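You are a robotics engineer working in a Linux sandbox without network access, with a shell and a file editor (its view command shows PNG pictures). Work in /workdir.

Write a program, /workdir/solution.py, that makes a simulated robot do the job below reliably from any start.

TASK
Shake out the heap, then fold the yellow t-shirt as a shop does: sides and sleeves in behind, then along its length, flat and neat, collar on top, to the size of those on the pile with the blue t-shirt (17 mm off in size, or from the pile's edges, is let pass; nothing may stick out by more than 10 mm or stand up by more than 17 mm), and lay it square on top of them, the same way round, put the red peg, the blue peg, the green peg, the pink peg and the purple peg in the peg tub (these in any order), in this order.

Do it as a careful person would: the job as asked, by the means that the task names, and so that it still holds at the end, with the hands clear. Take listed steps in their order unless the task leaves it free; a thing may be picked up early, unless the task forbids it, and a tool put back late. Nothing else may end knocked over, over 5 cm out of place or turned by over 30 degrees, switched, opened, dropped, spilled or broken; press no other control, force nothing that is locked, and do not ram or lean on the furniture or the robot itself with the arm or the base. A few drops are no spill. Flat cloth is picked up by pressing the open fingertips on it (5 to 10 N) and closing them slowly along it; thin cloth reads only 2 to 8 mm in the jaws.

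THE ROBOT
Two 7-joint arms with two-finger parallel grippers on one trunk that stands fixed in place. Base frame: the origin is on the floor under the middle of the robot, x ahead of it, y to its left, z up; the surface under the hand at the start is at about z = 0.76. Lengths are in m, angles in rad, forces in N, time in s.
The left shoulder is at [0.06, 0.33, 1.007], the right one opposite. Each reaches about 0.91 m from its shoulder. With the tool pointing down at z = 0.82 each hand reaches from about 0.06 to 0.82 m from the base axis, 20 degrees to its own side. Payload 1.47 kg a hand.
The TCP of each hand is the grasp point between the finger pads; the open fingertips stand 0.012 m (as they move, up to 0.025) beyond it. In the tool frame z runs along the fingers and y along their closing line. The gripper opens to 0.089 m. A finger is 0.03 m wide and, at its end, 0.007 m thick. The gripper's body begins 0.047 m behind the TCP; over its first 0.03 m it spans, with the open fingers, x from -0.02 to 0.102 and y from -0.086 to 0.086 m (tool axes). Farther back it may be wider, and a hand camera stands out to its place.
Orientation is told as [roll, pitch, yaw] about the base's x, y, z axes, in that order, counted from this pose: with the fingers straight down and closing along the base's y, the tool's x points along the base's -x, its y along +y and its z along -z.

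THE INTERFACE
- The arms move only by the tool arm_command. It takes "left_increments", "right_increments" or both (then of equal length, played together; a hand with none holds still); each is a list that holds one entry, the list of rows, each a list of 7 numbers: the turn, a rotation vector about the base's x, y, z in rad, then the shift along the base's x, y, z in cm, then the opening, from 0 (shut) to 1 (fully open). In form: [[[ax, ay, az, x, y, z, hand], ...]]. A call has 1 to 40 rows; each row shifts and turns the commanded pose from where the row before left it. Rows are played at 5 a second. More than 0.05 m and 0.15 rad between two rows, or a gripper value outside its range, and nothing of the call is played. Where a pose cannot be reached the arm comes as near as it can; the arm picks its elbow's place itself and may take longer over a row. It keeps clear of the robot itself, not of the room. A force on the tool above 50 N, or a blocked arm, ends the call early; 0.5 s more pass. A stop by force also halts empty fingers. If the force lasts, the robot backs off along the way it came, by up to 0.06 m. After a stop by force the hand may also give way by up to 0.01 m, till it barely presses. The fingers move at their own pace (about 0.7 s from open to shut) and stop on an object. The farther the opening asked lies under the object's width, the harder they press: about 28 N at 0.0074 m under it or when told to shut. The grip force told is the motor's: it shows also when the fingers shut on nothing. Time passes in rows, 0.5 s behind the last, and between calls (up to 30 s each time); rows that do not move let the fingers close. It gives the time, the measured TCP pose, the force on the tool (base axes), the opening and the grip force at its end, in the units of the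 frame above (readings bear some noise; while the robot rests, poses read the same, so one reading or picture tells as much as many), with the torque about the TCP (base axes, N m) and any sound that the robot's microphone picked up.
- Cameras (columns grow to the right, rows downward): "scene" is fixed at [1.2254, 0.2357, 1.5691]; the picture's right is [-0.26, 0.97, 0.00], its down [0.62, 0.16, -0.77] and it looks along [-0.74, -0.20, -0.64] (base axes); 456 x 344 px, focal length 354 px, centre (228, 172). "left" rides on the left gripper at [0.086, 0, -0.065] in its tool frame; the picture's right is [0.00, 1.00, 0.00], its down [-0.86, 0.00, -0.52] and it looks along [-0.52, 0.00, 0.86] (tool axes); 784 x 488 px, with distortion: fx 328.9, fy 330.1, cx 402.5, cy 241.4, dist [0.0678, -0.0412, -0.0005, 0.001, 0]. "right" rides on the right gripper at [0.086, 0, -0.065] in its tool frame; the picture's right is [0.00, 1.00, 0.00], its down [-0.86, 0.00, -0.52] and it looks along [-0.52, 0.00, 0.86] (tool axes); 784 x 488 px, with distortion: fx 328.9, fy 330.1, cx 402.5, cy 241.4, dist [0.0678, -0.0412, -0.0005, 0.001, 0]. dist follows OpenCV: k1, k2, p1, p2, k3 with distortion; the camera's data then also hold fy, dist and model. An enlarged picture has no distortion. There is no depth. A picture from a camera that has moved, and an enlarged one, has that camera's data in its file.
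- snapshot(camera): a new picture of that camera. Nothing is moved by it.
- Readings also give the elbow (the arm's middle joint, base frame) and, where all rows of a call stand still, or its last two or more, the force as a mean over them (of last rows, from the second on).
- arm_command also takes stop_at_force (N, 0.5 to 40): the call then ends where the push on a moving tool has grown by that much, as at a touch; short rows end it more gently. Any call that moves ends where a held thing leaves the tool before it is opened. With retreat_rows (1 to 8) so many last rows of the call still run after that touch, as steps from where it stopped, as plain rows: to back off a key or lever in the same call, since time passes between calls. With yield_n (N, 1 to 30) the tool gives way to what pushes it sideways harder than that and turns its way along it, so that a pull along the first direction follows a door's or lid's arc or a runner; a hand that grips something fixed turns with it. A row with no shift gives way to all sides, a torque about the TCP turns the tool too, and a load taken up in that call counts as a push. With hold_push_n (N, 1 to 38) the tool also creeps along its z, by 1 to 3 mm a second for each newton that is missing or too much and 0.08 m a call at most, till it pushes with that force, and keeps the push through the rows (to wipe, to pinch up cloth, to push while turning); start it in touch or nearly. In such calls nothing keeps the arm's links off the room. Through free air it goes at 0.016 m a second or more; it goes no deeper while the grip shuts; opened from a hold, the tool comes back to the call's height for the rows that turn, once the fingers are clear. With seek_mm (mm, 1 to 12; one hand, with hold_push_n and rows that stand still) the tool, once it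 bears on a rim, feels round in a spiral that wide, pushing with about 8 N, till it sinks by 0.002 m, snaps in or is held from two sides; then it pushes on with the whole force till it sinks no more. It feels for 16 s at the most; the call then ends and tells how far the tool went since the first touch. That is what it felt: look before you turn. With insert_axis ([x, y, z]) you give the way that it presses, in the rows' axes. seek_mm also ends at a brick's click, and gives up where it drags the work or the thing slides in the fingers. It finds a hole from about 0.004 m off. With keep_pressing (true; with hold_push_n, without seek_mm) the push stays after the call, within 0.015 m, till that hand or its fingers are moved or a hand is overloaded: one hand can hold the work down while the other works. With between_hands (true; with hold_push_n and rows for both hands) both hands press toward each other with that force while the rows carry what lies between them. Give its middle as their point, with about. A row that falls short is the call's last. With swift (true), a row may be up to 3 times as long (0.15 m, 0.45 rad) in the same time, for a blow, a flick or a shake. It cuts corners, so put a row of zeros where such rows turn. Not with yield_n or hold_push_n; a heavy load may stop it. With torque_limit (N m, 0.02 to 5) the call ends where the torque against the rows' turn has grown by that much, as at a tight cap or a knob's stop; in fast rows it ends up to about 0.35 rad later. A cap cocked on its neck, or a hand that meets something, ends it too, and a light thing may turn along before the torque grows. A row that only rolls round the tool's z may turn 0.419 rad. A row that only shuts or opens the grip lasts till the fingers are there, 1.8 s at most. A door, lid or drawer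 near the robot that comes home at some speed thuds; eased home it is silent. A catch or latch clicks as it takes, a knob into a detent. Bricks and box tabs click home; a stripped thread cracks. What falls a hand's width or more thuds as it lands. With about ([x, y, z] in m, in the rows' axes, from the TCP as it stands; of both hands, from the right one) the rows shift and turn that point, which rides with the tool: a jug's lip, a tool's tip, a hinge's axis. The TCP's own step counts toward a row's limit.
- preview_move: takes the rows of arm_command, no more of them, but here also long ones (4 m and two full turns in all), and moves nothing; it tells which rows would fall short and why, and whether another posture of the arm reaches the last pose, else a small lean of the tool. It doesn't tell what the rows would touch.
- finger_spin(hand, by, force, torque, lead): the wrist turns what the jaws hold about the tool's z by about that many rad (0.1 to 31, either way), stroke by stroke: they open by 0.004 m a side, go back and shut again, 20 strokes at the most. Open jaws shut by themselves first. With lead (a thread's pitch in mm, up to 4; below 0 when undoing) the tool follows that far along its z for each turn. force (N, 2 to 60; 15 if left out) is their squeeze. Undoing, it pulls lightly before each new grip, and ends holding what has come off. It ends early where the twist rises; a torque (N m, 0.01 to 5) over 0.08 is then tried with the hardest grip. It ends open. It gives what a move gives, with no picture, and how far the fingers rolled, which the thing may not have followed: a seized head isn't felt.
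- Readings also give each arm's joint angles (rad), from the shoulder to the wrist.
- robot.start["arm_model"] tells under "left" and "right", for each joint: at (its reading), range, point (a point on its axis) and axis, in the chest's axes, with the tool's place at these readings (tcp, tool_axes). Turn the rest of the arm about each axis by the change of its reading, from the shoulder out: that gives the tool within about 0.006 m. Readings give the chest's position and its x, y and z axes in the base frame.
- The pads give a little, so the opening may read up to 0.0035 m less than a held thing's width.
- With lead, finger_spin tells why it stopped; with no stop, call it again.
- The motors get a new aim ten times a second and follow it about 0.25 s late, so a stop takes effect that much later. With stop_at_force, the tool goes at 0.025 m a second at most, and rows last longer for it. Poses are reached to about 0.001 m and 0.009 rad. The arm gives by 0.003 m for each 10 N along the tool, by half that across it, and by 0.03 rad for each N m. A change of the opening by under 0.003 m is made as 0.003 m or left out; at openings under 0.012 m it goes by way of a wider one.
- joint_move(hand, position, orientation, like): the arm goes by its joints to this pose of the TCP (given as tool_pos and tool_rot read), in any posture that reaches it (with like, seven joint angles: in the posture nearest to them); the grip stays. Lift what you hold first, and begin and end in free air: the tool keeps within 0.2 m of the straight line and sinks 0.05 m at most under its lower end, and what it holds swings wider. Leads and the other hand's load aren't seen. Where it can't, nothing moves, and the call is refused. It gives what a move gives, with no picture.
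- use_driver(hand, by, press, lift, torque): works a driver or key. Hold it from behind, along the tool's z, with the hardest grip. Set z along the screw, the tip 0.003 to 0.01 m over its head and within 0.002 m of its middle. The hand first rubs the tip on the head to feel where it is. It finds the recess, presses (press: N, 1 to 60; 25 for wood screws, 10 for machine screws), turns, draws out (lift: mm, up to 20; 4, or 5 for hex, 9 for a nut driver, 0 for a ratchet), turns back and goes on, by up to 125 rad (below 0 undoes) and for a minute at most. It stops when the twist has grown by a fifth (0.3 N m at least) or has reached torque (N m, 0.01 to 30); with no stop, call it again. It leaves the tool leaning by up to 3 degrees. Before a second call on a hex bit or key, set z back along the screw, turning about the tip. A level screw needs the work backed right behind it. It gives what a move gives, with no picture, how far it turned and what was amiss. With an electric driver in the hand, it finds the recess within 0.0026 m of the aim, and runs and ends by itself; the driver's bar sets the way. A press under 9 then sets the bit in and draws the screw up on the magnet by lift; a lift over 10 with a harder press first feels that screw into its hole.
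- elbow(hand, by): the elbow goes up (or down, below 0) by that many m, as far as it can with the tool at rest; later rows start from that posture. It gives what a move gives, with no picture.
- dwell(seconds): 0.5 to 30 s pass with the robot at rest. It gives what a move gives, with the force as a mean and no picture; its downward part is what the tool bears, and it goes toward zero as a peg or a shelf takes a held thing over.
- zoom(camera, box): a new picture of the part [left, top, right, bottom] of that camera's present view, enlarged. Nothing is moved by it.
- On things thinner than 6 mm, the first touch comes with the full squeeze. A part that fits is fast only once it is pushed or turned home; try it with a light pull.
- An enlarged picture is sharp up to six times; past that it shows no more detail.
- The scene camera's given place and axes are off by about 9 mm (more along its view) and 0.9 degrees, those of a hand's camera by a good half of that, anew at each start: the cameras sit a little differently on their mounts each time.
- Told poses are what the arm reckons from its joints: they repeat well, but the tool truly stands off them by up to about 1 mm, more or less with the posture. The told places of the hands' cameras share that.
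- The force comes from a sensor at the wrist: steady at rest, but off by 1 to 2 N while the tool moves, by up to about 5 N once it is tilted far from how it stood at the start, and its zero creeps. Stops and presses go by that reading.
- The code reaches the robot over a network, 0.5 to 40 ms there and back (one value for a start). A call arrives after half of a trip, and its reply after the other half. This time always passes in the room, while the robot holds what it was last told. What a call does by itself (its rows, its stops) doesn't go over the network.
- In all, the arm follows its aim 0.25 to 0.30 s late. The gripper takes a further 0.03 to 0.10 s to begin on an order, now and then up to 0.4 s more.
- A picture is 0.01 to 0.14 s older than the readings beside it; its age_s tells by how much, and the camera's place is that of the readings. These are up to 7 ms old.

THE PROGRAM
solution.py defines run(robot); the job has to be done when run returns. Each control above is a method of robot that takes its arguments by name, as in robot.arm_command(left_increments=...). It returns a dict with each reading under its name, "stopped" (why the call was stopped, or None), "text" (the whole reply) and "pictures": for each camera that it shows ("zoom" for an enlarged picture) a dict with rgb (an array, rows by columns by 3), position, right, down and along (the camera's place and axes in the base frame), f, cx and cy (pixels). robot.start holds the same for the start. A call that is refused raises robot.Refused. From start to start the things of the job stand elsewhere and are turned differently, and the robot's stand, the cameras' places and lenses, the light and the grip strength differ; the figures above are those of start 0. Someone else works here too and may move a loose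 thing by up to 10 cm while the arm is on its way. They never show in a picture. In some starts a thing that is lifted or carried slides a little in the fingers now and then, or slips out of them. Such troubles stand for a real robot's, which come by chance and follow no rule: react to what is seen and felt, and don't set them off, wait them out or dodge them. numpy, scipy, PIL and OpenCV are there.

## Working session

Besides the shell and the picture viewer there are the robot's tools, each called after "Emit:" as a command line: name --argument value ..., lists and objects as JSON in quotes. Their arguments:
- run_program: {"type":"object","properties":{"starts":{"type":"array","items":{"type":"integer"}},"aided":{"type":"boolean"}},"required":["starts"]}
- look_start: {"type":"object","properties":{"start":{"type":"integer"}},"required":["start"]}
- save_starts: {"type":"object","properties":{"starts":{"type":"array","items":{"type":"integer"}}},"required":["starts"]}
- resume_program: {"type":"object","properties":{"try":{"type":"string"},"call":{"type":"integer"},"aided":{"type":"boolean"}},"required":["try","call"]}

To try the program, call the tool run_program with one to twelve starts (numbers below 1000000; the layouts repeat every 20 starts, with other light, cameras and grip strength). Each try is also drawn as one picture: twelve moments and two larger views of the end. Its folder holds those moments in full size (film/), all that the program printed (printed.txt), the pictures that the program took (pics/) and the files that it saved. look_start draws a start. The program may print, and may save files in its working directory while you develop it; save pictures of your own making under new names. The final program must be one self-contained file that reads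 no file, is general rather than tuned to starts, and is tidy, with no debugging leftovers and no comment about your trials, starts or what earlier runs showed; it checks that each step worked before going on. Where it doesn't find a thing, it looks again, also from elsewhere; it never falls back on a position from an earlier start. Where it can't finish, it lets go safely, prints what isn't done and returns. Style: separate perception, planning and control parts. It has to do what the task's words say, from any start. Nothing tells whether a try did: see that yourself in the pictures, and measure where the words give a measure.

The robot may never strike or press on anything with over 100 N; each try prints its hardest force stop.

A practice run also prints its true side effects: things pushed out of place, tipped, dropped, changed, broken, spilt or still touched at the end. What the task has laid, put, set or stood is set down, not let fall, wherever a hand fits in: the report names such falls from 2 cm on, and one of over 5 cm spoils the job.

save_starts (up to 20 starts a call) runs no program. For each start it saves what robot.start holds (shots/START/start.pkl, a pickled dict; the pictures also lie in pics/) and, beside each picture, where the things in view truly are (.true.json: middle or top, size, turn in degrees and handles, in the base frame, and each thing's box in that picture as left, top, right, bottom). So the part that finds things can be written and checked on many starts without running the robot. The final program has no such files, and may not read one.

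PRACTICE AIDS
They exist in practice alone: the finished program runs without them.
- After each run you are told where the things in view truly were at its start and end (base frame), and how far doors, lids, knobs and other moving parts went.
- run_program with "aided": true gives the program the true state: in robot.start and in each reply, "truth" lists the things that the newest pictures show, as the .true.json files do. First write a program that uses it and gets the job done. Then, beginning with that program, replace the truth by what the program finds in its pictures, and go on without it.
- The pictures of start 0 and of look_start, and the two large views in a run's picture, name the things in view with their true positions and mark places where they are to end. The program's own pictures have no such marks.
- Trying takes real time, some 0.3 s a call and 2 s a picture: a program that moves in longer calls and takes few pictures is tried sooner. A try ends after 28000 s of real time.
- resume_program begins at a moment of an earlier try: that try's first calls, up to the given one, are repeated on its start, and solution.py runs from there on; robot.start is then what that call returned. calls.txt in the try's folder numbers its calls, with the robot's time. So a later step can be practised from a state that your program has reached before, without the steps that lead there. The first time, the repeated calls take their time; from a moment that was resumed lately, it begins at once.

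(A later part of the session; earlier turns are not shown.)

```bash
mkdir -p /workdir/dev && cd /workdir && cat > dev/lib0.py <<'EOF'
import time, pickle
import numpy as np, cv2
from scipy.spatial.transform import Rotation as Rot

R0 = np.diag([-1.0, 1.0, -1.0])
def rot(roll=0, pitch=0, yaw=0):
    return Rot.from_euler('xyz', [roll, pitch, yaw], degrees=True).as_matrix() @ R0

class Bot:
    def __init__(s, robot):
        s.r = robot; s.last = robot.start; s.p = {}; s.R = {}; s.g = {}
        s.t0 = time.time()
        for h in ('left', 'right'):
            s.sync(h); s.g[h] = 1.0 if s.last[h + '_finger_gap'] > 0.08 else (0.0 if s.last[h + '_finger_gap'] < 0.02 else s.last[h + '_finger_gap']/0.089)
    def sync(s, h):
        s.p[h] = np.array(s.last[h + '_tool_pos'], float)
        s.R[h] = Rot.from_euler('xyz', s.last[h + '_tool_rot']).as_matrix() @ R0
    def show(s, tag=''):
        L = s.last
        print(f"[{L['time']:.1f} | {time.time()-s.t0:.0f}] {tag} stopped={L['stopped']}", *[f"{h[0]}: {L[h+'_tool_pos']} {L[h+'_tool_rot']} F{L[h+'_ft_force']} gap {L[h+'_finger_gap']}" for h in ('left', 'right') if h+'_tool_pos' in L], flush=True)
    def rows(s, h, p, R, g, n):
        dp = (np.array(p) - s.p[h]) * 100 / n
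        dr = Rot.from_matrix(R @ s.R[h].T).as_rotvec() / n
        return [[*map(float, dr), *map(float, dp), float(s.g[h] + (g - s.g[h]) * (i + 1) / n)] for i in range(n)]
    def move(s, left=None, right=None, step=0.04, n=None, tag='', **kw):
        T = {}
        for h, t in (('left', left), ('right', right)):
            if t is not None:
                t = list(t) + [None] * (3 - len(t))
                T[h] = (s.p[h] if t[0] is None else np.array(t[0], float), s.R[h] if t[1] is None else t[1], s.g[h] if t[2] is None else t[2])
        if n is None:
            n = max([1] + [int(np.ceil(max(np.linalg.norm(t[0] - s.p[h]) / step, Rot.from_matrix(t[1] @ s.R[h].T).magnitude() / 0.13))) for h, t in T.items()])
        a = {h + '_increments': [s.rows(h, *t, n)] for h, t in T.items()}
        out = s.r.arm_command(**a, **kw)
        s.last = {**s.last, **out}
        for h, t in T.items():
            s.g[h] = t[2]
            if out['stopped'] or kw: s.sync(h)
            else: s.p[h], s.R[h] = t[0], t[1]
        s.show(tag)
        return out
    def snap(s, c):
        o = s.r.snapshot(camera=c)
        if 'truth' in o:
            for t in o['truth']:
                if t['name'].startswith('yellow'): print('   truth', t)
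        return o['pictures'][c]
EOF
cat dev/lib0.py > solution.py; cat >> solution.py <<'EOF'

def run(robot):
    b = Bot(robot)
    print(type(robot.start['truth']), dir(robot))
    o = b.move(left=([0.50, 0.42, 1.10], rot(0, 25, 0)), tag='over')
    print(o['text']); print(o.keys(), o['pictures'].keys())
    b.snap('left'); b.show('snap')
    b.move(left=([0.507, 0.421, 0.90], rot()), tag='above')
    b.move(left=([0.507, 0.421, 0.83], None), step=0.02, tag='down')
    o = b.move(left=(None, None, 0.0), n=5, tag='shut'); print(o['text'])
    b.move(left=([0.507, 0.421, 1.1], None), tag='lift')
    b.snap('scene')
    o = b.move(left=([0.50, 0.25, 1.35], None), right=([0.45, -0.15, 1.10], rot(0, -59, 90)), tag='lift'); print(o['text'])
    b.snap('scene'); b.snap('right'); b.snap('left'); b.show('end')
EOF
```

```text
(no output)
```

Emit:
run_program --starts '[0]' --aided true

```text
start 0: the program ran to its end; ended at 25 s after 11 calls; force stops 0; side effects: child tee is still touched; picture: runs/002_start0/film.png
truly, at the start (base frame, m): yellow t-shirt middle [0.507, 0.421, 0.792], its own corners (two of the hem, then the upper outer ends) [[0.586, 0.425, 0.761], [0.514, 0.417, 0.761], [0.457, 0.519, 0.761], [0.562, 0.344, 0.761]], the middle of its top edge [0.422, 0.444, 0.765], 20% lying open; red peg middle [0.628, -0.219, 0.774], turned 93.0 degrees; peg tub top [0.677, -0.352, 0.764], turned -91.0 degrees; blue peg middle [0.653, -0.111, 0.774], turned 86.0 degrees; green peg middle [0.678, -0.219, 0.774], turned 92.0 degrees; pink peg middle [0.703, -0.111, 0.774], turned 88.0 degrees; purple peg middle [0.728, -0.219, 0.774], turned 94.0 degrees; folded blue t-shirt middle [0.455, -0.226, 0.791], turned -89.0 degrees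; folded white t-shirt middle [0.465, -0.222, 0.77], turned -91.0 degrees; little wooden board middle [0.678, -0.165, 0.764], turned 0.0 degrees; lid middle [0.65, -0.505, 0.997], turned 90.0 degrees; peg tub middle [0.677, -0.352, 0.785], turned -91.0 degrees; orange flask middle [0.65, -0.505, 0.884], turned 90.0 degrees
truly, at the end (base frame, m): yellow t-shirt middle [0.51, 0.288, 1.205], its own corners (two of the hem, then the upper outer ends) [[0.564, 0.318, 1.142], [0.525, 0.282, 1.184], [0.453, 0.327, 1.125], [0.593, 0.303, 1.051]], the middle of its top edge [0.413, 0.276, 1.14], 13% lying open; red peg middle [0.628, -0.219, 0.774], turned 93.0 degrees; peg tub top [0.677, -0.352, 0.764], turned -91.0 degrees; blue peg middle [0.653, -0.111, 0.774], turned 86.0 degrees; green peg middle [0.678, -0.219, 0.774], turned 92.0 degrees; pink peg middle [0.703, -0.111, 0.774], turned 88.0 degrees; purple peg middle [0.728, -0.219, 0.774], turned 94.0 degrees; folded blue t-shirt middle [0.455, -0.226, 0.791], turned -89.0 degrees; folded white t-shirt middle [0.465, -0.222, 0.77], turned -91.0 degrees; little wooden board middle [0.678, -0.165, 0.764], turned 0.0 degrees; lid middle [0.65, -0.505, 0.997], turned 90.0 degrees; peg tub middle [0.677, -0.352, 0.785], turned -91.0 degrees
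.458, 0.459, 0.933], [0.595, 0.434, 0.859]], 'lies_open': 0.13, 'neck': [0.418, 0.408, 0.948]}
[25.1 | 153] lift stopped=None l: [0.5023, 0.2893, 1.2936] [-0.002, -0.003, 0.004] F[-0.1, 0.0, -0.2] gap 0.0082 r: [0.4456, -0.1546, 1.0904] [0.215, -0.828, 1.096] F[-0.8, -0.2, 0.2] gap 0.0889
time: 25.1
left_tool_pos: [0.5023, 0.2893, 1.2936]
left_tool_rot: [-0.002, -0.003, 0.004]
left_ft_force: [-0.1, 0.0, -0.2]
left_moment: [-0.03, 0.0, 0.03]
left_finger_gap: 0.0082
left_gripper_force: 27.9
left_joint angles: [2.885, -0.524, -1.918, 0.405, -0.756, 2.384, -2.822]
left_elbow: [0.2288, 0.3232, 1.252]
left hand out of reach, approached as far as the arm can: row 11 (row 11: the arm is stretched; short by 0.005 m and 0.0 rad)
right_tool_pos: [0.4456, -0.1546, 1.0904]
right_tool_rot: [0.215, -0.828, 1.096]
right_ft_force: [-0.8, -0.2, 0.2]
right_moment: [-0.02, -0.11, -0.08]
right_finger_gap: 0.0889
right_gripper_force: 0.1
right_joint angles: [2.171, -2.004, -0.735, 2.271, -1.246, 1.634, -3.065]
right_elbow: [0.249, -0.5429, 0.9189]
left joints allow a turn about the tool's z of: [0.175, -5.934]
right joints allow a turn about the tool's z of: [6.283, 0.0]
chest position: [0.0, -0.0, 1.0069]
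chest axes: [[1.0, 0.0, 0.0], [0.0, 1.0, 0.0], [0.0, 0.0, 1.0]]
   truth {'name': 'yellow t-shirt', 'centre': [0.51, 0.287, 1.205], 'corners': [[0.407, 0.274, 1.15], [0.553, 0.233, 1.094], [0.606, 0.334, 1.138], [0.419, 0.327, 1.216]], 'top_z': 1.321, 'own_corners': [[0.56, 0.318, 1.142], [0.524, 0.28, 1.184], [0.452, 0.325, 1.125], [0.598, 0.296, 1.051]], 'lies_open': 0.13, 'neck': [0.412, 0.272, 1.141]}
   truth {'name': 'yellow t-shirt', 'centre': [0.51, 0.288, 1.205], 'corners': [[0.407, 0.275, 1.15], [0.553, 0.235, 1.094], [0.607, 0.334, 1.138], [0.419, 0.328, 1.216]], 'top_z': 1.321, 'own_corners': [[0.561, 0.318, 1.142], [0.524, 0.281, 1.184], [0.453, 0.326, 1.125], [0.596, 0.298, 1.051]], 'lies_open': 0.13, 'neck': [0.412, 0.273, 1.141]}
   truth {'name': 'yellow t-shirt', 'centre': [0.51, 0.288, 1.205], 'corners': [[0.407, 0.277, 1.149], [0.564, 0.244, 1.11], [0.608, 0.335, 1.139], [0.42, 0.328, 1.216]], 'top_z': 1.321, 'own_corners': [[0.563, 0.318, 1.142], [0.525, 0.281, 1.184], [0.453, 0.327, 1.125], [0.594, 0.302, 1.051]], 'lies_open': 0.13, 'neck': [0.412, 0.275, 1.141]}
[25.1 | 158] end stopped=None l: [0.5023, 0.2893, 1.2936] [-0.002, -0.003, 0.004] F[-0.1, 0.0, -0.2] gap 0.0082 r: [0.4456, -0.1546, 1.0904] [0.215, -0.828, 1.096] F[-0.8, -0.2, 0.2] gap 0.0889
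```

```bash
cd /workdir; ls -R runs | head -70; cat runs/002_start0/printed.txt | cut -c1-400 | head -80; cat runs/002_start0/calls.txt | cut -c1-200
```

```text
runs:
002_start0

runs/002_start0:
calls.txt
film
film.png
pics
printed.txt
solution.py

runs/002_start0/film:
00_0s.png
01_0s.png
02_6s.png
03_6s.png
04_20s.png
05_20s.png
06_22s.png
07_22s.png
08_25s.png
09_25s.png
10_25s.png
11_25s.png

runs/002_start0/pics:
000_left.json
000_left.png
000_right.json
000_right.png
000_scene.json
000_scene.png
002_left.json
002_left.png
009_scene.json
009_scene.png
011_scene.json
011_scene.png
012_right.json
012_right.png
013_left.json
013_left.png
<class 'list'> ['Refused', '__class__', '__delattr__', '__dict__', '__dir__', '__doc__', '__eq__', '__firstlineno__', '__format__', '__ge__', '__getattr__', '__getattribute__', '__getstate__', '__gt__', '__hash__', '__init__', '__init_subclass__', '__le__', '__lt__', '__module__', '__ne__', '__new__', '__reduce__', '__reduce_ex__', '__repr__', '__setattr__', '__sizeof__', '__static_attributes__', 
[3.9 | 4] over stopped=None l: [0.4998, 0.4187, 1.101] [0.005, 0.433, 0.004] F[0.1, 0.2, 0.2] gap 0.0889 r: [0.43, -0.1709, 1.0571] [-0.004, -0.003, 0.004] F[-0.3, 0.2, -0.1] gap 0.0889
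time: 3.9
left_tool_pos: [0.4998, 0.4187, 1.101]
left_tool_rot: [0.005, 0.433, 0.004]
left_ft_force: [0.1, 0.2, 0.2]
left_moment: [-0.02, 0.0, 0.02]
left_finger_gap: 0.0889
left_gripper_force: 0.1
left_joint angles: [2.185, -0.618, -1.84, 1.187, -0.517, 2.161, -2.929]
left_elbow: [0.2061, 0.4488, 1.238]
right_tool_pos: [0.43, -0.1709, 1.0571]
right_tool_rot: [-0.004, -0.003, 0.004]
right_ft_force: [-0.3, 0.2, -0.1]
right_moment: [-0.03, -0.05, 0.0]
right_finger_gap: 0.0889
right_gripper_force: 0.1
right_joint angles: [1.471, -0.445, -0.866, 2.04, -0.342, 1.41, -2.431]
right_elbow: [0.0901, -0.4291, 1.2862]
left joints allow a turn about the tool's z of: [0.524, -6.283]
chest position: [0.0, 0.0001, 1.0069]
chest axes: [[1.0, 0.0, 0.0], [0.0, 1.0, 0.0], [0.0, 0.0, 1.0]]
dict_keys(['stopped', 'text', 'time', 'left_tool_pos', 'left_tool_rot', 'left_ft_force', 'left_moment', 'left_finger_gap', 'left_gripper_force', 'left_joint angles', 'left_elbow', 'right_tool_pos', 'right_tool_rot', 'right_ft_force', 'right_moment', 'right_finger_gap', 'right_gripper_force', 'right_joint angles', 'right_elbow', "left joints allow a turn about the tool's z of", 'chest position', 'c
   truth {'name': 'yellow t-shirt', 'centre': [0.507, 0.421, 0.792], 'corners': [[0.408, 0.466, 0.762], [0.578, 0.322, 0.763], [0.608, 0.371, 0.764], [0.459, 0.538, 0.768]], 'top_z': 0.871, 'own_corners': [[0.586, 0.425, 0.761], [0.514, 0.417, 0.761], [0.457, 0.519, 0.761], [0.562, 0.344, 0.761]], 'lies_open': 0.2, 'neck': [0.422, 0.444, 0.765]}
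[3.9 | 6] snap stopped=None l: [0.4998, 0.4187, 1.101] [0.005, 0.433, 0.004] F[0.1, 0.2, 0.2] gap 0.0889 r: [0.43, -0.1709, 1.0571] [-0.004, -0.003, 0.004] F[-0.3, 0.2, -0.1] gap 0.0889
[6.4 | 9] above stopped=None l: [0.5077, 0.4207, 0.9008] [0.0, -0.002, 0.002] F[0.1, 0.0, 0.2] gap 0.0889 r: [0.43, -0.1708, 1.0571] [-0.002, -0.003, 0.004] F[-0.4, 0.0, 0.0] gap 0.0889
[7.9 | 18] down stopped=None l: [0.5076, 0.4206, 0.8305] [0.0, 0.0, 0.002] F[0.5, 0.2, 0.1] gap 0.0889 r: [0.4299, -0.1709, 1.0571] [-0.002, -0.003, 0.004] F[-0.3, -0.1, 0.1] gap 0.0889
[20.3 | 106] shut stopped=None l: [0.5075, 0.4208, 0.8303] [-0.002, 0.0, 0.002] F[0.2, 0.2, 0.2] gap 0.0082 r: [0.43, -0.1709, 1.0571] [-0.002, -0.003, 0.004] F[-0.3, 0.0, 0.2] gap 0.0889
time: 20.3
left_tool_pos: [0.5075, 0.4208, 0.8303]
left_tool_rot: [-0.002, 0.0, 0.002]
left_ft_force: [0.2, 0.2, 0.2]
left_mean force: [0.5, 0.04, 0.3]
left_moment: [-0.03, 0.02, 0.02]
left_finger_gap: 0.0082
left_gripper_force: 27.2
left_joint angles: [1.62, -0.869, -1.679, 2.192, -1.009, 1.112, -2.642]
left_elbow: [0.123, 0.5552, 1.1921]
right_tool_pos: [0.43, -0.1709, 1.0571]
right_tool_rot: [-0.002, -0.003, 0.004]
right_ft_force: [-0.3, 0.0, 0.2]
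right_mean force: [-0.31, -0.01, 0.13]
right_moment: [-0.01, -0.04, 0.0]
right_finger_gap: 0.0889
right_gripper_force: 0.1
right_joint angles: [1.47, -0.445, -0.866, 2.04, -0.342, 1.41, -2.431]
right_elbow: [0.0901, -0.4291, 1.2862]
left joints allow a turn about the tool's z of: [0.524, -6.283]
chest position: [0.0, 0.0001, 1.0069]
chest axes: [[1.0, 0.0, 0.0], [0.0, 1.0, 0.0], [0.0, 0.0, 1.0]]
[22.4 | 126] lift stopped=None l: [0.5076, 0.4209, 1.1012] [-0.002, 0.0, 0.002] F[0.2, -0.2, -0.5] gap 0.0082 r: [0.43, -0.1709, 1.0571] [-0.002, -0.003, 0.004] F[0.0, -0.1, 0.2] gap 0.0889
   truth {'name': 'yellow t-shirt', 'centre': [0.515, 0.419, 1.013], 'corners': [[0.409, 0.414, 0.964], [0.57, 0.374, 0.919], [0.606, 0.469, 0.946], [0.424, 0.459, 1.025]], 'top_z': 1.129, 'own_corners': [[0.571, 0.448, 0.95], [0.53, 0.414, 0.992], [0.458, 0.459, 0.933], [0.595, 0.434, 0.859]], 'lies_open': 0.13, 'neck': [0.418, 0.408, 0.948]}
[25.1 | 153] lift stopped=None l: [0.5023, 0.2893, 1.2936] [-0.002, -0.003, 0.004] F[-0.1, 0.0, -0.2] gap 0.0082 r: [0.4456, -0.1546, 1.0904] [0.215, -0.828, 1.096] F[-0.8, -0.2, 0.2] gap 0.0889
time: 25.1
left_tool_pos: [0.5023, 0.2893, 1.2936]
left_tool_rot: [-0.002, -0.003, 0.004]
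left_ft_force: [-0.1, 0.0, -0.2]
left_moment: [-0.03, 0.0, 0.03]
left_finger_gap: 0.0082
left_gripper_force: 27.9
left_joint angles: [2.885, -0.524, -1.918, 0.405, -0.756, 2.384, -2.822]
left_elbow: [0.2288, 0.3232, 1.252]
left hand out of reach, approached as far as the arm can: row 11 (row 11: the arm is stretched; short by 0.005 m and 0.0 rad)
right_tool_pos: [0.4456, -0.1546, 1.0904]
right_tool_rot: [0.215, -0.828, 1.096]
right_ft_force: [-0.8, -0.2, 0.2]
right_moment: [-0.02, -0.11, -0.08]
right_finger_gap: 0.0889
right_gripper_force: 0.1
right_joint angles: [2.171, -2.004, -0.735, 2.271, -1.246, 1.634, -3.065]
right_elbow: [0.249, -0.5429, 0.9189]
left joints allow a turn about the tool's z of: [0.175, -5.934]
right joints allow a turn about the tool's z of: [6.283, 0.0]
chest position: [0.0, -0.0, 1.0069]
chest axes: [[1.0, 0.0, 0.0], [0.0, 1.0, 0.0], [0.0, 0.0, 1.0]]
   truth {'name': 'yellow t-shirt', 'centre': [0.51, 0.287, 1.205], 'corners': [[0.407, 0.274, 1.15], [0.553, 0.233, 1.094], [0.606, 0.334, 1.138], [0.419, 0.327, 1.216]], 'top_z': 1.321, 'own_corners': [[0.56, 0.318, 1.142], [0.524, 0.28, 1.184], [0.452, 0.325, 1.125], [0.598, 0.296, 1.051]], 'lies_open': 0.13, 'neck': [0.412, 0.272, 1.141]}
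   truth {'name': 'yellow t-shirt', 'centre': [0.51, 0.288, 1.205], 'corners': [[0.407, 0.275, 1.15], [0.553, 0.235, 1.094], [0.607, 0.334, 1.138], [0.419, 0.328, 1.216]], 'top_z': 1.321, 'own_corners': [[0.561, 0.318, 1.142], [0.524, 0.281, 1.184], [0.453, 0.326, 1.125], [0.596, 0.298, 1.051]], 'lies_open': 0.13, 'neck': [0.412, 0.273, 1.141]}
   truth {'name': 'yellow t-shirt', 'centre': [0.51, 0.288, 1.205], 'corners': [[0.407, 0.277, 1.149], [0.564, 0.244, 1.11], [0.608, 0.335, 1.139], [0.42, 0.328, 1.216]], 'top_z': 1.321, 'own_corners': [[0.563, 0.318, 1.142], [0.525, 0.281, 1.184], [0.453, 0.327, 1.125], [0.594, 0.302, 1.051]], 'lies_open': 0.13, 'neck': [0.412, 0.275, 1.141]}
[25.1 | 158] end stopped=None l: [0.5023, 0.2893, 1.2936] [-0.002, -0.003, 0.004] F[-0.1, 0.0, -0.2] gap 0.0082 r: [0.4456, -0.1546, 1.0904] [0.215, -0.828, 1.096] F[-0.8, -0.2, 0.2] gap 0.0889
1 3.9 s arm_command
2 3.9 s snapshot
3 6.4 s arm_command
4 7.9 s arm_command
5 20.3 s arm_command
6 22.4 s arm_command
7 22.4 s snapshot
8 25.1 s arm_command
9 25.2 s snapshot
10 25.2 s snapshot
11 25.2 s snapshot
```

View /workdir/runs/002_start0/film.png

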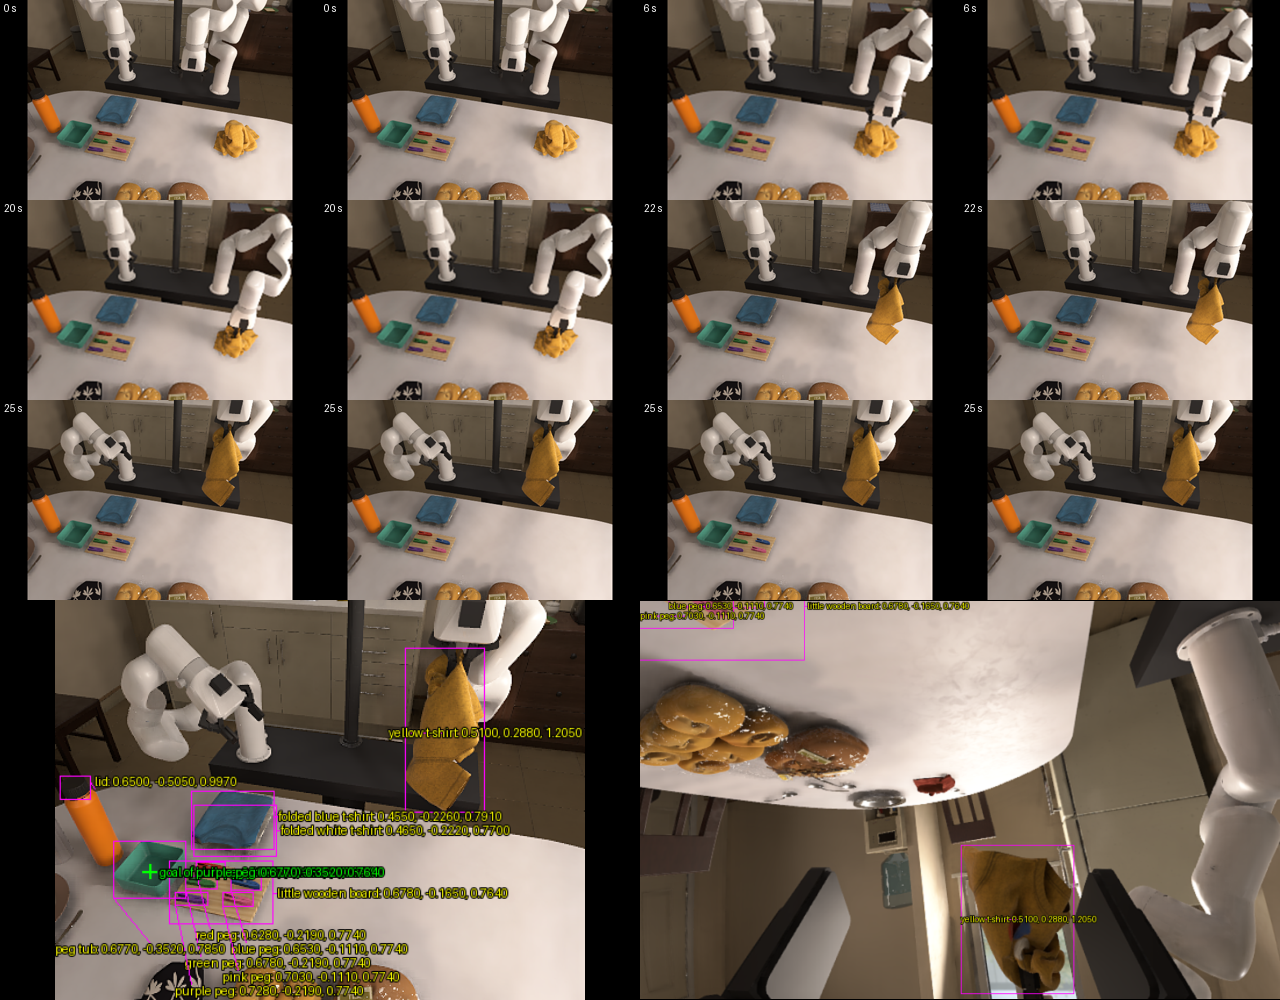

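View /workdir/runs/002_start0/pics/002_left.png

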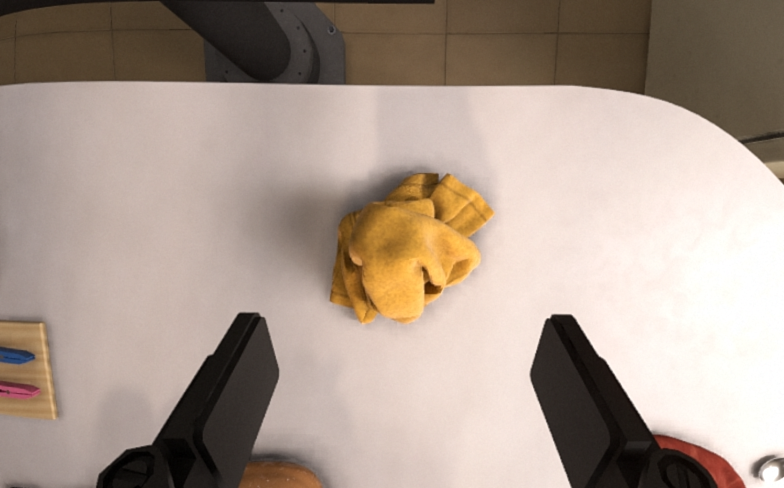

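View /workdir/runs/002_start0/pics/012_right.png

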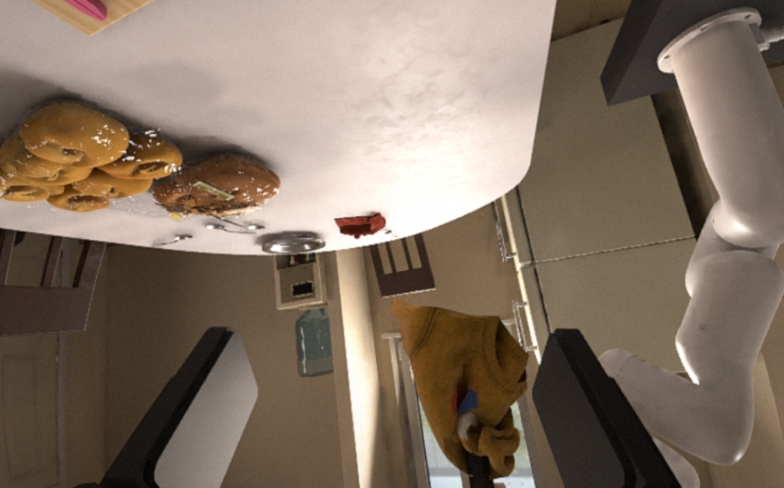

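```bash
cd /workdir; which gcc g++ cc clang rustc; python3 -m pip list 2>/dev/null | head -40
cat > dev/util.py <<'EOF'
import json, pickle, numpy as np, cv2
def load(path):
    p=json.load(open(path.replace('.png','.json')))
    p={k:(np.array(v) if isinstance(v,list) else v) for k,v in p.items()}
    p['rgb']=cv2.imread(path)[:,:,::-1].copy()
    return p
def project(pic,P):
    d=np.asarray(P,float)-pic['position']
    z=d@pic['along']; zz=np.where(z>1e-3,z,1e-3)
    x=d@pic['right']/zz; y=d@pic['down']/zz
    bad=z<=1e-3
    if pic.get('dist') is not None:
        k1,k2,p1,p2,k3=pic['dist']; r2=x*x+y*y
        bad=bad|(r2>2.3)
        s=1+k1*r2+k2*r2*r2+k3*r2**3
        x,y=x*s+2*p1*x*y+p2*(r2+2*x*x), y*s+p1*(r2+2*y*y)+2*p2*x*y
    u=pic['f']*x+pic['cx']; v=pic.get('fy',pic['f'])*y+pic['cy']
    return np.stack([np.where(bad,-1e4,u),np.where(bad,-1e4,v)],-1)
def ortho(pic,x0=0.15,x1=0.95,y0=-0.5,y1=0.9,res=0.001,z=0.76):
    # image: up=+x, left=+y
    xs=np.arange(x1,x0,-res); ys=np.arange(y1,y0,-res)
    X,Y=np.meshgrid(xs,ys,indexing='ij')
    uv=project(pic,np.stack([X,Y,np.full_like(X,z)],-1)).astype(np.float32)
    return cv2.remap(pic['rgb'],uv[...,0]-0.5,uv[...,1]-0.5,cv2.INTER_CUBIC)
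def grid(im,x0,x1,y0,y1,res,step=0.1):
    im=np.ascontiguousarray(im)
    for x in np.arange(np.ceil(x0/step)*step,x1,step):
        for y in np.arange(np.ceil(y0/step)*step,y1,step):
            cv2.drawMarker(im,(int(round((y1-y)/res)),int(round((x1-x)/res))),(0,160,255),cv2.MARKER_CROSS,7,1)
        cv2.putText(im,f'{x:.2f}',(0,int((x1-x)/res)+4),0,0.4,(255,0,0),1)
    for y in np.arange(np.ceil(y0/step)*step,y1,step):
        cv2.putText(im,f'{y:.2f}',(int((y1-y)/res)-14,12),0,0.4,(255,0,0),1)
    return im
def save(path,rgb): cv2.imwrite(path,np.ascontiguousarray(rgb[:,:,::-1]))
EOF
python3 -c "
import sys; sys.path.insert(0,'dev')
from util import *
a=ortho(load('runs/002_start0/pics/002_left.png'),0.1,1.1,-0.7,1.0,0.002)
b=ortho(load('runs/002_start0/pics/011_scene.png'),0.1,1.1,-0.7,1.0,0.002)
c=ortho(load('runs/002_start0/pics/000_left.png'),0.1,1.1,-0.7,1.0,0.002)
d=ortho(load('shots/14/pics/000_left.png'),0.1,1.1,-0.7,1.0,0.002)
g=lambda i:grid(i,0.1,1.1,-0.7,1.0,0.002)
save('/tmp/a.png',np.vstack([np.hstack([g(a),g(b)]),np.hstack([g(c),g(d)])]))
"
```

```text
which: no gcc in (/usr/local/sbin:/usr/local/bin:/usr/sbin:/usr/bin:/sbin:/bin)
which: no g++ in (/usr/local/sbin:/usr/local/bin:/usr/sbin:/usr/bin:/sbin:/bin)
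which: no cc in (/usr/local/sbin:/usr/local/bin:/usr/sbin:/usr/bin:/sbin:/bin)
which: no clang in (/usr/local/sbin:/usr/local/bin:/usr/sbin:/usr/bin:/sbin:/bin)
which: no rustc in (/usr/local/sbin:/usr/local/bin:/usr/sbin:/usr/bin:/sbin:/bin)
```

View /tmp/a.png

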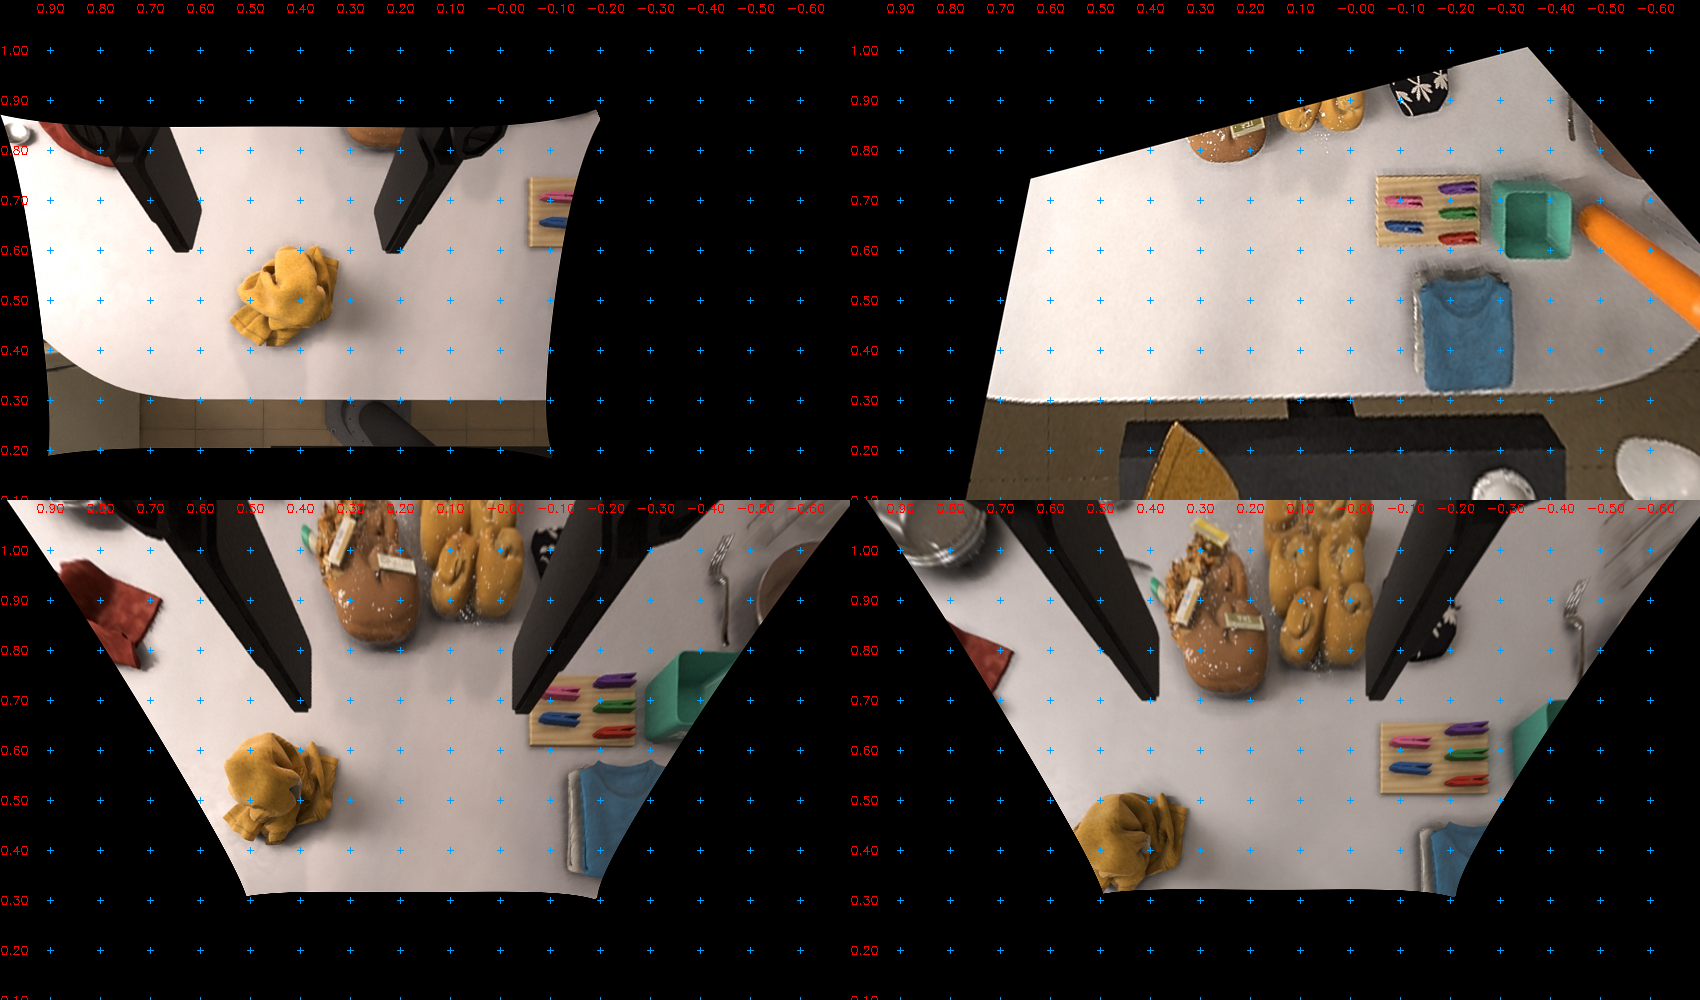

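```bash
cd /workdir; python3 -c "
import importlib
for m in ['numba','torch','mujoco','skimage','sklearn','matplotlib','shapely','jax','cffi','llvmlite']:
    try: importlib.import_module(m); print(m,'yes')
    except Exception as e: print(m,'no')
"
cat > dev/kin.py <<'EOF'
import numpy as np, pickle
from scipy.spatial.transform import Rotation as Rot
R0=np.diag([-1.0,1,-1])
def rot(roll=0,pitch=0,yaw=0): return Rot.from_euler('xyz',[roll,pitch,yaw],degrees=True).as_matrix()@R0
def rod(a,t):
    K=np.array([[0,-a[2],a[1]],[a[2],0,-a[0]],[-a[1],a[0],0]])
    return np.eye(3)+np.sin(t)*K+(1-np.cos(t))*K@K
class Kin:
    def __init__(s,m,chest):
        s.q0=np.array(m['at']); s.rng=np.array(m['range']); s.pt=np.array(m['point'])+chest
        s.ax=np.array(m['axis']); s.ax/=np.linalg.norm(s.ax,axis=1)[:,None]
        s.tcp=np.array(m['tcp'])+chest; s.R=Rot.from_matrix(np.array(m['tool_axes']).T).as_matrix()
    def fk(s,q):
        R=np.eye(3); t=np.zeros(3); P=[];A=[]
        for i in range(7):
            P.append(R@s.pt[i]+t); A.append(R@s.ax[i])
            r=rod(s.ax[i],q[i]-s.q0[i]); t=R@(s.pt[i]-r@s.pt[i])+t; R=R@r
        return R@s.tcp+t,R@s.R,np.array(P),np.array(A)
    def ik(s,p,R,q,it=60):
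        q=np.array(q,float)
        for _ in range(it):
            t,Rt,P,A=s.fk(q)
            e=np.r_[p-t,0.3*Rot.from_matrix(R@Rt.T).as_rotvec()]
            if np.linalg.norm(e)<2e-4: break
            J=np.vstack([np.cross(A,t-P).T,0.3*A.T])
            dq=J.T@np.linalg.solve(J@J.T+1e-3*np.eye(6),e)
            dq*=min(1,0.4/np.abs(dq).max())
            q=np.clip(q+dq,s.rng[:,0],s.rng[:,1])
        return q,np.linalg.norm(e)
d=pickle.load(open('/workdir/shots/0/start.pkl','rb'))
K={h:Kin(d['arm_model'][h],np.array(d['chest position'])) for h in ('left','right')}
EOF
python3 -c "
import sys; sys.path.insert(0,'dev')
from kin import *
np.set_printoptions(precision=3,suppress=True)
print(K['left'].fk([2.885, -0.524, -1.918, 0.405, -0.756, 2.384, -2.822])[:2])
print(K['right'].fk([2.171, -2.004, -0.735, 2.271, -1.246, 1.634, -3.065])[:2])
k=K['right']
for z in (0.775,1.0,1.2,1.3):
  for tilt in (0,15,30,45,60,90):
    out=[]
    for x in (0.3,0.4,0.5,0.6,0.7,0.75):
        q=k.q0; best=None
        for y in np.arange(-0.2,0.7,0.01):
            az=np.arctan2(y+0.33,x-0.06)
            R=Rot.from_rotvec(np.radians(tilt)*np.array([np.sin(az),-np.cos(az),0])).as_matrix()@rot(0,0,np.degrees(az))
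            q,e=k.ik(np.array([x,y,z]),R,q)
            if e<1e-3: best=y
            elif best is not None: break
        out.append(best and round(best,2))
    print(z,tilt,[o and float(o) for o in out])
"
```

```text
numba no
torch no
mujoco yes
skimage no
sklearn no
matplotlib no
shapely no
jax no
cffi no
llvmlite no
(array([0.503, 0.29 , 1.293]), array([[-1.   , -0.003,  0.003],
       [-0.003,  1.   , -0.002],
       [-0.003, -0.002, -1.   ]]))
(array([ 0.446, -0.155,  1.091]), array([[-0.309, -0.941,  0.14 ],
       [-0.602,  0.307,  0.737],
       [-0.736,  0.144, -0.661]]))
0.775 0 [0.09, 0.09, 0.07, 0.01, np.float64(0.0), -0.12]
0.775 15 [-0.06, 0.14, 0.12, 0.08, 0.12, 0.04]
0.775 30 [0.18, 0.29, 0.38, 0.13, 0.2, 0.13]
0.775 45 [0.22, 0.22, 0.41, 0.34, 0.25, 0.19]
0.775 60 [0.51, 0.25, 0.42, 0.36, 0.26, 0.21]
0.775 90 [None, None, None, None, 0.18, 0.11]
1.0 0 [0.05, -0.02, 0.05, 0.08, -0.11, None]
1.0 15 [0.12, 0.15, 0.12, 0.06, 0.05, -0.05]
1.0 30 [0.18, 0.2, 0.17, 0.13, 0.05, 0.1]
1.0 45 [0.24, 0.24, 0.21, 0.17, 0.11, 0.19]
1.0 60 [0.28, 0.26, 0.24, 0.21, 0.3, 0.24]
1.0 90 [None, None, None, None, 0.29, 0.23]
1.2 0 [0.01, -0.07, np.float64(0.0), None, None, None]
1.2 15 [0.09, 0.04, -0.07, 0.01, None, None]
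1.2 30 [0.17, 0.12, 0.13, 0.06, np.float64(0.0), -0.12]
1.2 45 [0.24, 0.24, 0.19, 0.14, 0.05, 0.06]
1.2 60 [0.29, 0.26, 0.23, 0.18, 0.11, 0.06]
1.2 90 [0.31, 0.29, 0.26, 0.22, 0.15, 0.22]
1.3 0 [-0.07, -0.19, None, None, None, None]
1.3 15 [0.03, -0.04, -0.06, None, None, None]
1.3 30 [0.12, 0.07, 0.06, -0.04, None, None]
1.3 45 [0.21, 0.16, 0.15, 0.08, -0.04, -0.11]
1.3 60 [0.26, 0.25, 0.21, 0.15, 0.06, -0.01]
1.3 90 [0.3, 0.28, 0.25, 0.2, 0.24, 0.17]
```

```bash
cd /workdir && cat > dev/lib0.py <<'EOF'
import time, pickle
import numpy as np, cv2
from scipy.spatial.transform import Rotation as Rot, Slerp

R0 = np.diag([-1.0, 1.0, -1.0])
ZT = 0.76
SH = {'left': np.array([0.06, 0.33, 1.007]), 'right': np.array([0.06, -0.33, 1.007])}
def V(*a): return np.array(a, float)
def unit(v): return np.asarray(v, float) / (np.linalg.norm(v) + 1e-12)
def rot(yaw=0, tilt=0, az=None):
    """yaw deg; fingers lean by tilt deg toward azimuth az (default: toward the camera side)."""
    if az is None: az = yaw + 180
    a = np.radians(az)
    return Rot.from_rotvec(np.radians(tilt) * V(np.sin(a), -np.cos(a), 0)).as_matrix() @ Rot.from_euler('z', yaw, degrees=True).as_matrix() @ R0
def azim(h, p): return np.degrees(np.arctan2(p[1] - SH[h][1], p[0] - SH[h][0]))
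def stretch(h, p, R):
    z = R[:, 2]; f = np.asarray(p) - 0.247 * z - SH[h]
    u = unit(f - (f @ z) * z)
    return np.linalg.norm(f - 0.076 * u)
def nat(h, p): return azim(h, p) + (180 if h == 'left' else -180)
def yaw_for(h, p, closing):
    """closing: direction (deg) of the closing line; the yaw nearest to the arm's natural one."""
    n = nat(h, p); y = closing - 90
    return n + ((y - n + 90) % 180 - 90)
def lean(h, p, yaw, lim=0.615, az=None, mx=85):
    a = azim(h, p) if az is None else az
    for t in range(0, mx + 1):
        if stretch(h, p, rot(yaw, t, a)) <= lim: return t
    return min(range(0, mx + 1), key=lambda t: stretch(h, p, rot(yaw, t, a)))
def tip(gap): return 0.025 - 0.013 * (gap / 0.089) ** 2

class Bot:
    def __init__(s, robot):
        s.r = robot; s.last = dict(robot.start); s.p = {}; s.R = {}; s.g = {}; s.yaw = {}; s.lv = {}
        s.t0 = time.time(); s.nc = 0
        for h in ('left', 'right'):
            s.sync(h); gap = s.last[h + '_finger_gap']
            s.g[h] = 0.0 if s.last[h + '_gripper_force'] > 5 else min(1.0, gap / 0.089)
    def sync(s, h):
        s.p[h] = np.array(s.last[h + '_tool_pos'], float)
        s.R[h] = Rot.from_euler('xyz', s.last[h + '_tool_rot']).as_matrix() @ R0
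        z = s.R[h][:, 2]; ax = np.cross(V(0, 0, -1), z)
        s.lv[h] = unit(ax) * np.arctan2(np.linalg.norm(ax), -z[2])
        y = np.degrees((Rot.from_rotvec(-s.lv[h]) * Rot.from_matrix(s.R[h] @ R0)).as_rotvec()[2])
        n = s.yaw.get(h, (azim(h, s.p[h]) + (140 if h == 'left' else -140)))
        s.yaw[h] = n + ((y - n + 180) % 360 - 180)
    def show(s, tag=''):
        L = s.last
        print(f"#{s.nc} [{L['time']:.1f} | {time.time()-s.t0:.0f}] {tag} stop={L['stopped']}", *[f"{h[0]}: {L[h+'_tool_pos']} F{L[h+'_ft_force']} gap {L[h+'_finger_gap']} j7 {L[h+'_joint angles'][6]}" for h in ('left', 'right')], flush=True)
        for l in L['text'].split('\n'):
            if ': ' not in l or 'reach' in l or 'short' in l or 'sound' in l or 'heard' in l: print('      !', l)
    def state(s, h): return np.r_[s.p[h], s.lv[h], np.radians(s.yaw[h]), s.g[h]]
    def way(s, h, p=None, yaw=None, tilt=None, az=None, g=None):
        p = s.p[h] if p is None else np.asarray(p, float)
        yaw = s.yaw[h] if yaw is None else yaw
        a = azim(h, p) if az is None else az
        if tilt is None: tilt = lean(h, p, yaw, az=a)
        a = np.radians(a)
        return np.r_[p, np.radians(tilt) * V(np.sin(a), -np.cos(a), 0), np.radians(yaw), s.g[h] if g is None else g]
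    @staticmethod
    def mat(w): return (Rot.from_rotvec(w[3:6]) * Rot.from_euler('z', w[6])).as_matrix() @ R0
    def play(s, paths, tag='', **kw):
        """paths: hand -> list of states, one a row."""
        n = len(next(iter(paths.values())))
        for i0 in range(0, n, 40):
            a = {}
            for h, W in paths.items():
                rows = []; p, R = s.p[h], s.R[h]
                for w in W[i0:i0 + 40]:
                    R1 = s.mat(w)
                    rows.append([*map(float, Rot.from_matrix(R1 @ R.T).as_rotvec()), *map(float, (w[:3] - p) * 100), float(np.clip(w[7], 0, 1))])
                    p, R = w[:3], R1
                a[h + '_increments'] = [rows]
                s.p[h], s.R[h], s.lv[h], s.yaw[h], s.g[h] = w[:3].copy(), R, w[3:6].copy(), np.degrees(w[6]), w[7]
            out = s.r.arm_command(**a, **kw); s.nc += 1
            s.last = {**s.last, **out}
            for h in paths:
                if out['stopped'] or 'hold_push_n' in kw or np.linalg.norm(s.p[h] - out[h + '_tool_pos']) > 0.008: s.sync(h)
            s.show(tag)
            if out['stopped']: break
        return out
    def go(s, tag='', step=0.045, turn=0.14, n=None, hold=0, kw={}, **ways):
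        """ways: hand -> list of waypoints (same count for both)."""
        ways = {h: (w if isinstance(w, list) else [w]) for h, w in ways.items()}
        cur = {h: s.state(h) for h in ways}; paths = {h: [] for h in ways}
        for k in range(len(next(iter(ways.values())))):
            m = n or max(1, *[int(np.ceil(max(np.linalg.norm(W[k][:3] - cur[h][:3]) / step, (np.linalg.norm(W[k][3:6] - cur[h][3:6]) + abs(W[k][6] - cur[h][6])) / turn) - 1e-6)) for h, W in ways.items()])
            for h, W in ways.items():
                paths[h] += [cur[h] + (W[k] - cur[h]) * (i + 1) / m for i in range(m)]
                cur[h] = W[k]
        for h in ways: paths[h] += [cur[h]] * hold
        return s.play(paths, tag, **kw)
    def snap(s, c):
        o = s.r.snapshot(camera=c); s.nc += 1
        for t in o.get('truth', []):
            if t['name'].startswith('yellow'):
                s.T = t; print(f'   #{s.nc} snap {c} truth own', t['own_corners'], 'neck', t['neck'], 'open', t['lies_open'], 'top', t['top_z'], {k: v for k, v in t.items() if k not in ('own_corners', 'neck', 'lies_open', 'top_z', 'name', 'box', 'centre', 'corners')})
        return o['pictures'][c]
    def lookway(s, h, xy, height=0.5, yaw=None):
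        """tool state that puts the camera straight above xy"""
        c = V(xy[0], xy[1], ZT + height)
        yaw = nat(h, c) if yaw is None else yaw
        R = rot(yaw, 31)
        return s.way(h, c - R @ V(0.086, 0, -0.065), yaw, 31, yaw + 180)
    def pinch(s, spots, gap=0.04, push=7, z=ZT, nclose=6, above=0.05):
        """spots: hand -> (xy, closing direction deg)"""
        A = {}; B = {}
        for h, (xy, closing) in spots.items():
            p = V(xy[0], xy[1], z + 0.025)
            yaw = yaw_for(h, p, closing)
            t = lean(h, p, yaw, az=yaw + 180, lim=0.63, mx=45)
            R = rot(yaw, t)
            p = V(xy[0], xy[1], z + 0.015 * np.sin(np.radians(t))) - R[:, 2] * tip(gap)
            A[h] = [s.way(h, p + V(0, 0, above), yaw, t, yaw + 180, gap / 0.089), s.way(h, p + V(0, 0, 0.008), yaw, t, yaw + 180, gap / 0.089)]
            print('   pinch', h, xy, 'yaw', yaw, 'tilt', t)
        s.go('above', **A)
        s.go('press', n=4, kw=dict(hold_push_n=push), **{h: s.state(h) for h in spots})
        W = {}
        for h in spots:
            w = s.state(h); W[h] = []
            for i in range(nclose):
                w = w.copy(); w[7] = s.g[h] * (1 - (i + 1) / nclose); w[2] += 0.0003; W[h].append(w)
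        s.play(W, 'close', hold_push_n=push)
EOF
cat dev/lib0.py > solution.py; cat >> solution.py <<'EOF'

def drag(b, h, length, y0, y1, x=0.5, yaw=None):
    top = ZT + length + 0.05
    yaw = 180 if yaw is None else yaw
    b.go('lift', **{h: [b.way(h, b.p[h] + V(0, 0, 0.15)), b.way(h, V(x, y0, top), yaw)]}, hold=4)
    b.snap('scene'); b.snap('right')
    W = []
    for k in np.linspace(0, 1, 5)[1:]:
        W.append(b.way(h, V(x, y0 + (y1 - y0) * k, top + (ZT + 0.04 - top) * min(1, k * 1.15)), yaw))
    b.go('lay', **{h: W})

def run(robot):
    b = Bot(robot)
    b.snap('scene')
    own = np.array(b.T['own_corners']); c = np.array(b.T['centre'])
    variant = 0 if own[0, 0] > 0.55 else 1
    park = b.lookway('right', (0.5, -0.15), 0.5)
    if variant == 0:
        q = own[2, :2] + 0.025 * unit(c[:2] - own[2, :2])
        b.go('turn', left=b.way('left', V(*q, 1.0), 180), right=park)
        b.pinch({'left': (q, 45)}, gap=0.04)
    else:
        b.go('turn', left=b.way('left', V(c[0], c[1], 0.95), 180), right=park)
        b.go('down', left=b.way('left', V(c[0], c[1], 0.84)))
        b.go('shut', left=b.way('left', g=0))
        drag(b, 'left', 0.3, 0.55, 0.15)
        b.go('open', left=b.way('left', g=1))
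        b.go('look', left=[b.way('left', b.p['left'] + V(0, 0, 0.12)), b.lookway('left', (0.52, 0.33), 0.5)])
        b.snap('left'); b.snap('scene')
        own = np.array(b.T['own_corners']); c = np.array(b.T['centre'])
        k = np.argmax(own[:, 1]); d = unit(c[:2] - own[k, :2])
        b.pinch({'left': (own[k, :2] + 0.025 * d, np.degrees(np.arctan2(d[1], d[0])))}, gap=0.03)
    drag(b, 'left', 0.56, 0.08, 0.65)
    b.go('look', right=b.lookway('right', (0.5, 0.2), 0.42))
    b.snap('right'); b.snap('scene'); b.snap('left')
    own = np.array(b.T['own_corners']); c = np.array(b.T['centre'])
    k = np.argmin(own[:, 1]); d = unit(c[:2] - own[k, :2])
    b.pinch({'right': (own[k, :2] + 0.025 * d, -30)}, gap=0.03)
    D = np.linalg.norm(b.p['left'][:2] - b.p['right'][:2]); print('span', D)
    D -= 0.01
    b.go('lift both', left=b.way('left', V(0.62, 0.28 + D / 2, 1.15)), right=b.way('right', V(0.62, 0.28 - D / 2, 1.15)), hold=3)
    b.snap('scene'); b.snap('left'); b.snap('right')
    b.go('lay both', left=[b.way('left', V(x, 0.28 + D / 2, z)) for x, z in ((0.62, 1.02), (0.42, 0.81), (0.36, 0.80))], right=[b.way('right', V(x, 0.28 - D / 2, z)) for x, z in ((0.62, 1.02), (0.42, 0.81), (0.36, 0.80))])
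    b.go('open', left=b.way('left', g=0.5), right=b.way('right', g=0.5))
    b.go('look', left=[b.way('left', b.p['left'] + V(0, 0, 0.12)), b.lookway('left', (0.5, 0.28), 0.45)], right=[b.way('right', b.p['right'] + V(0, 0, 0.12)), park])
    b.snap('left'); b.snap('scene')
EOF
```

```text
(no output)
```

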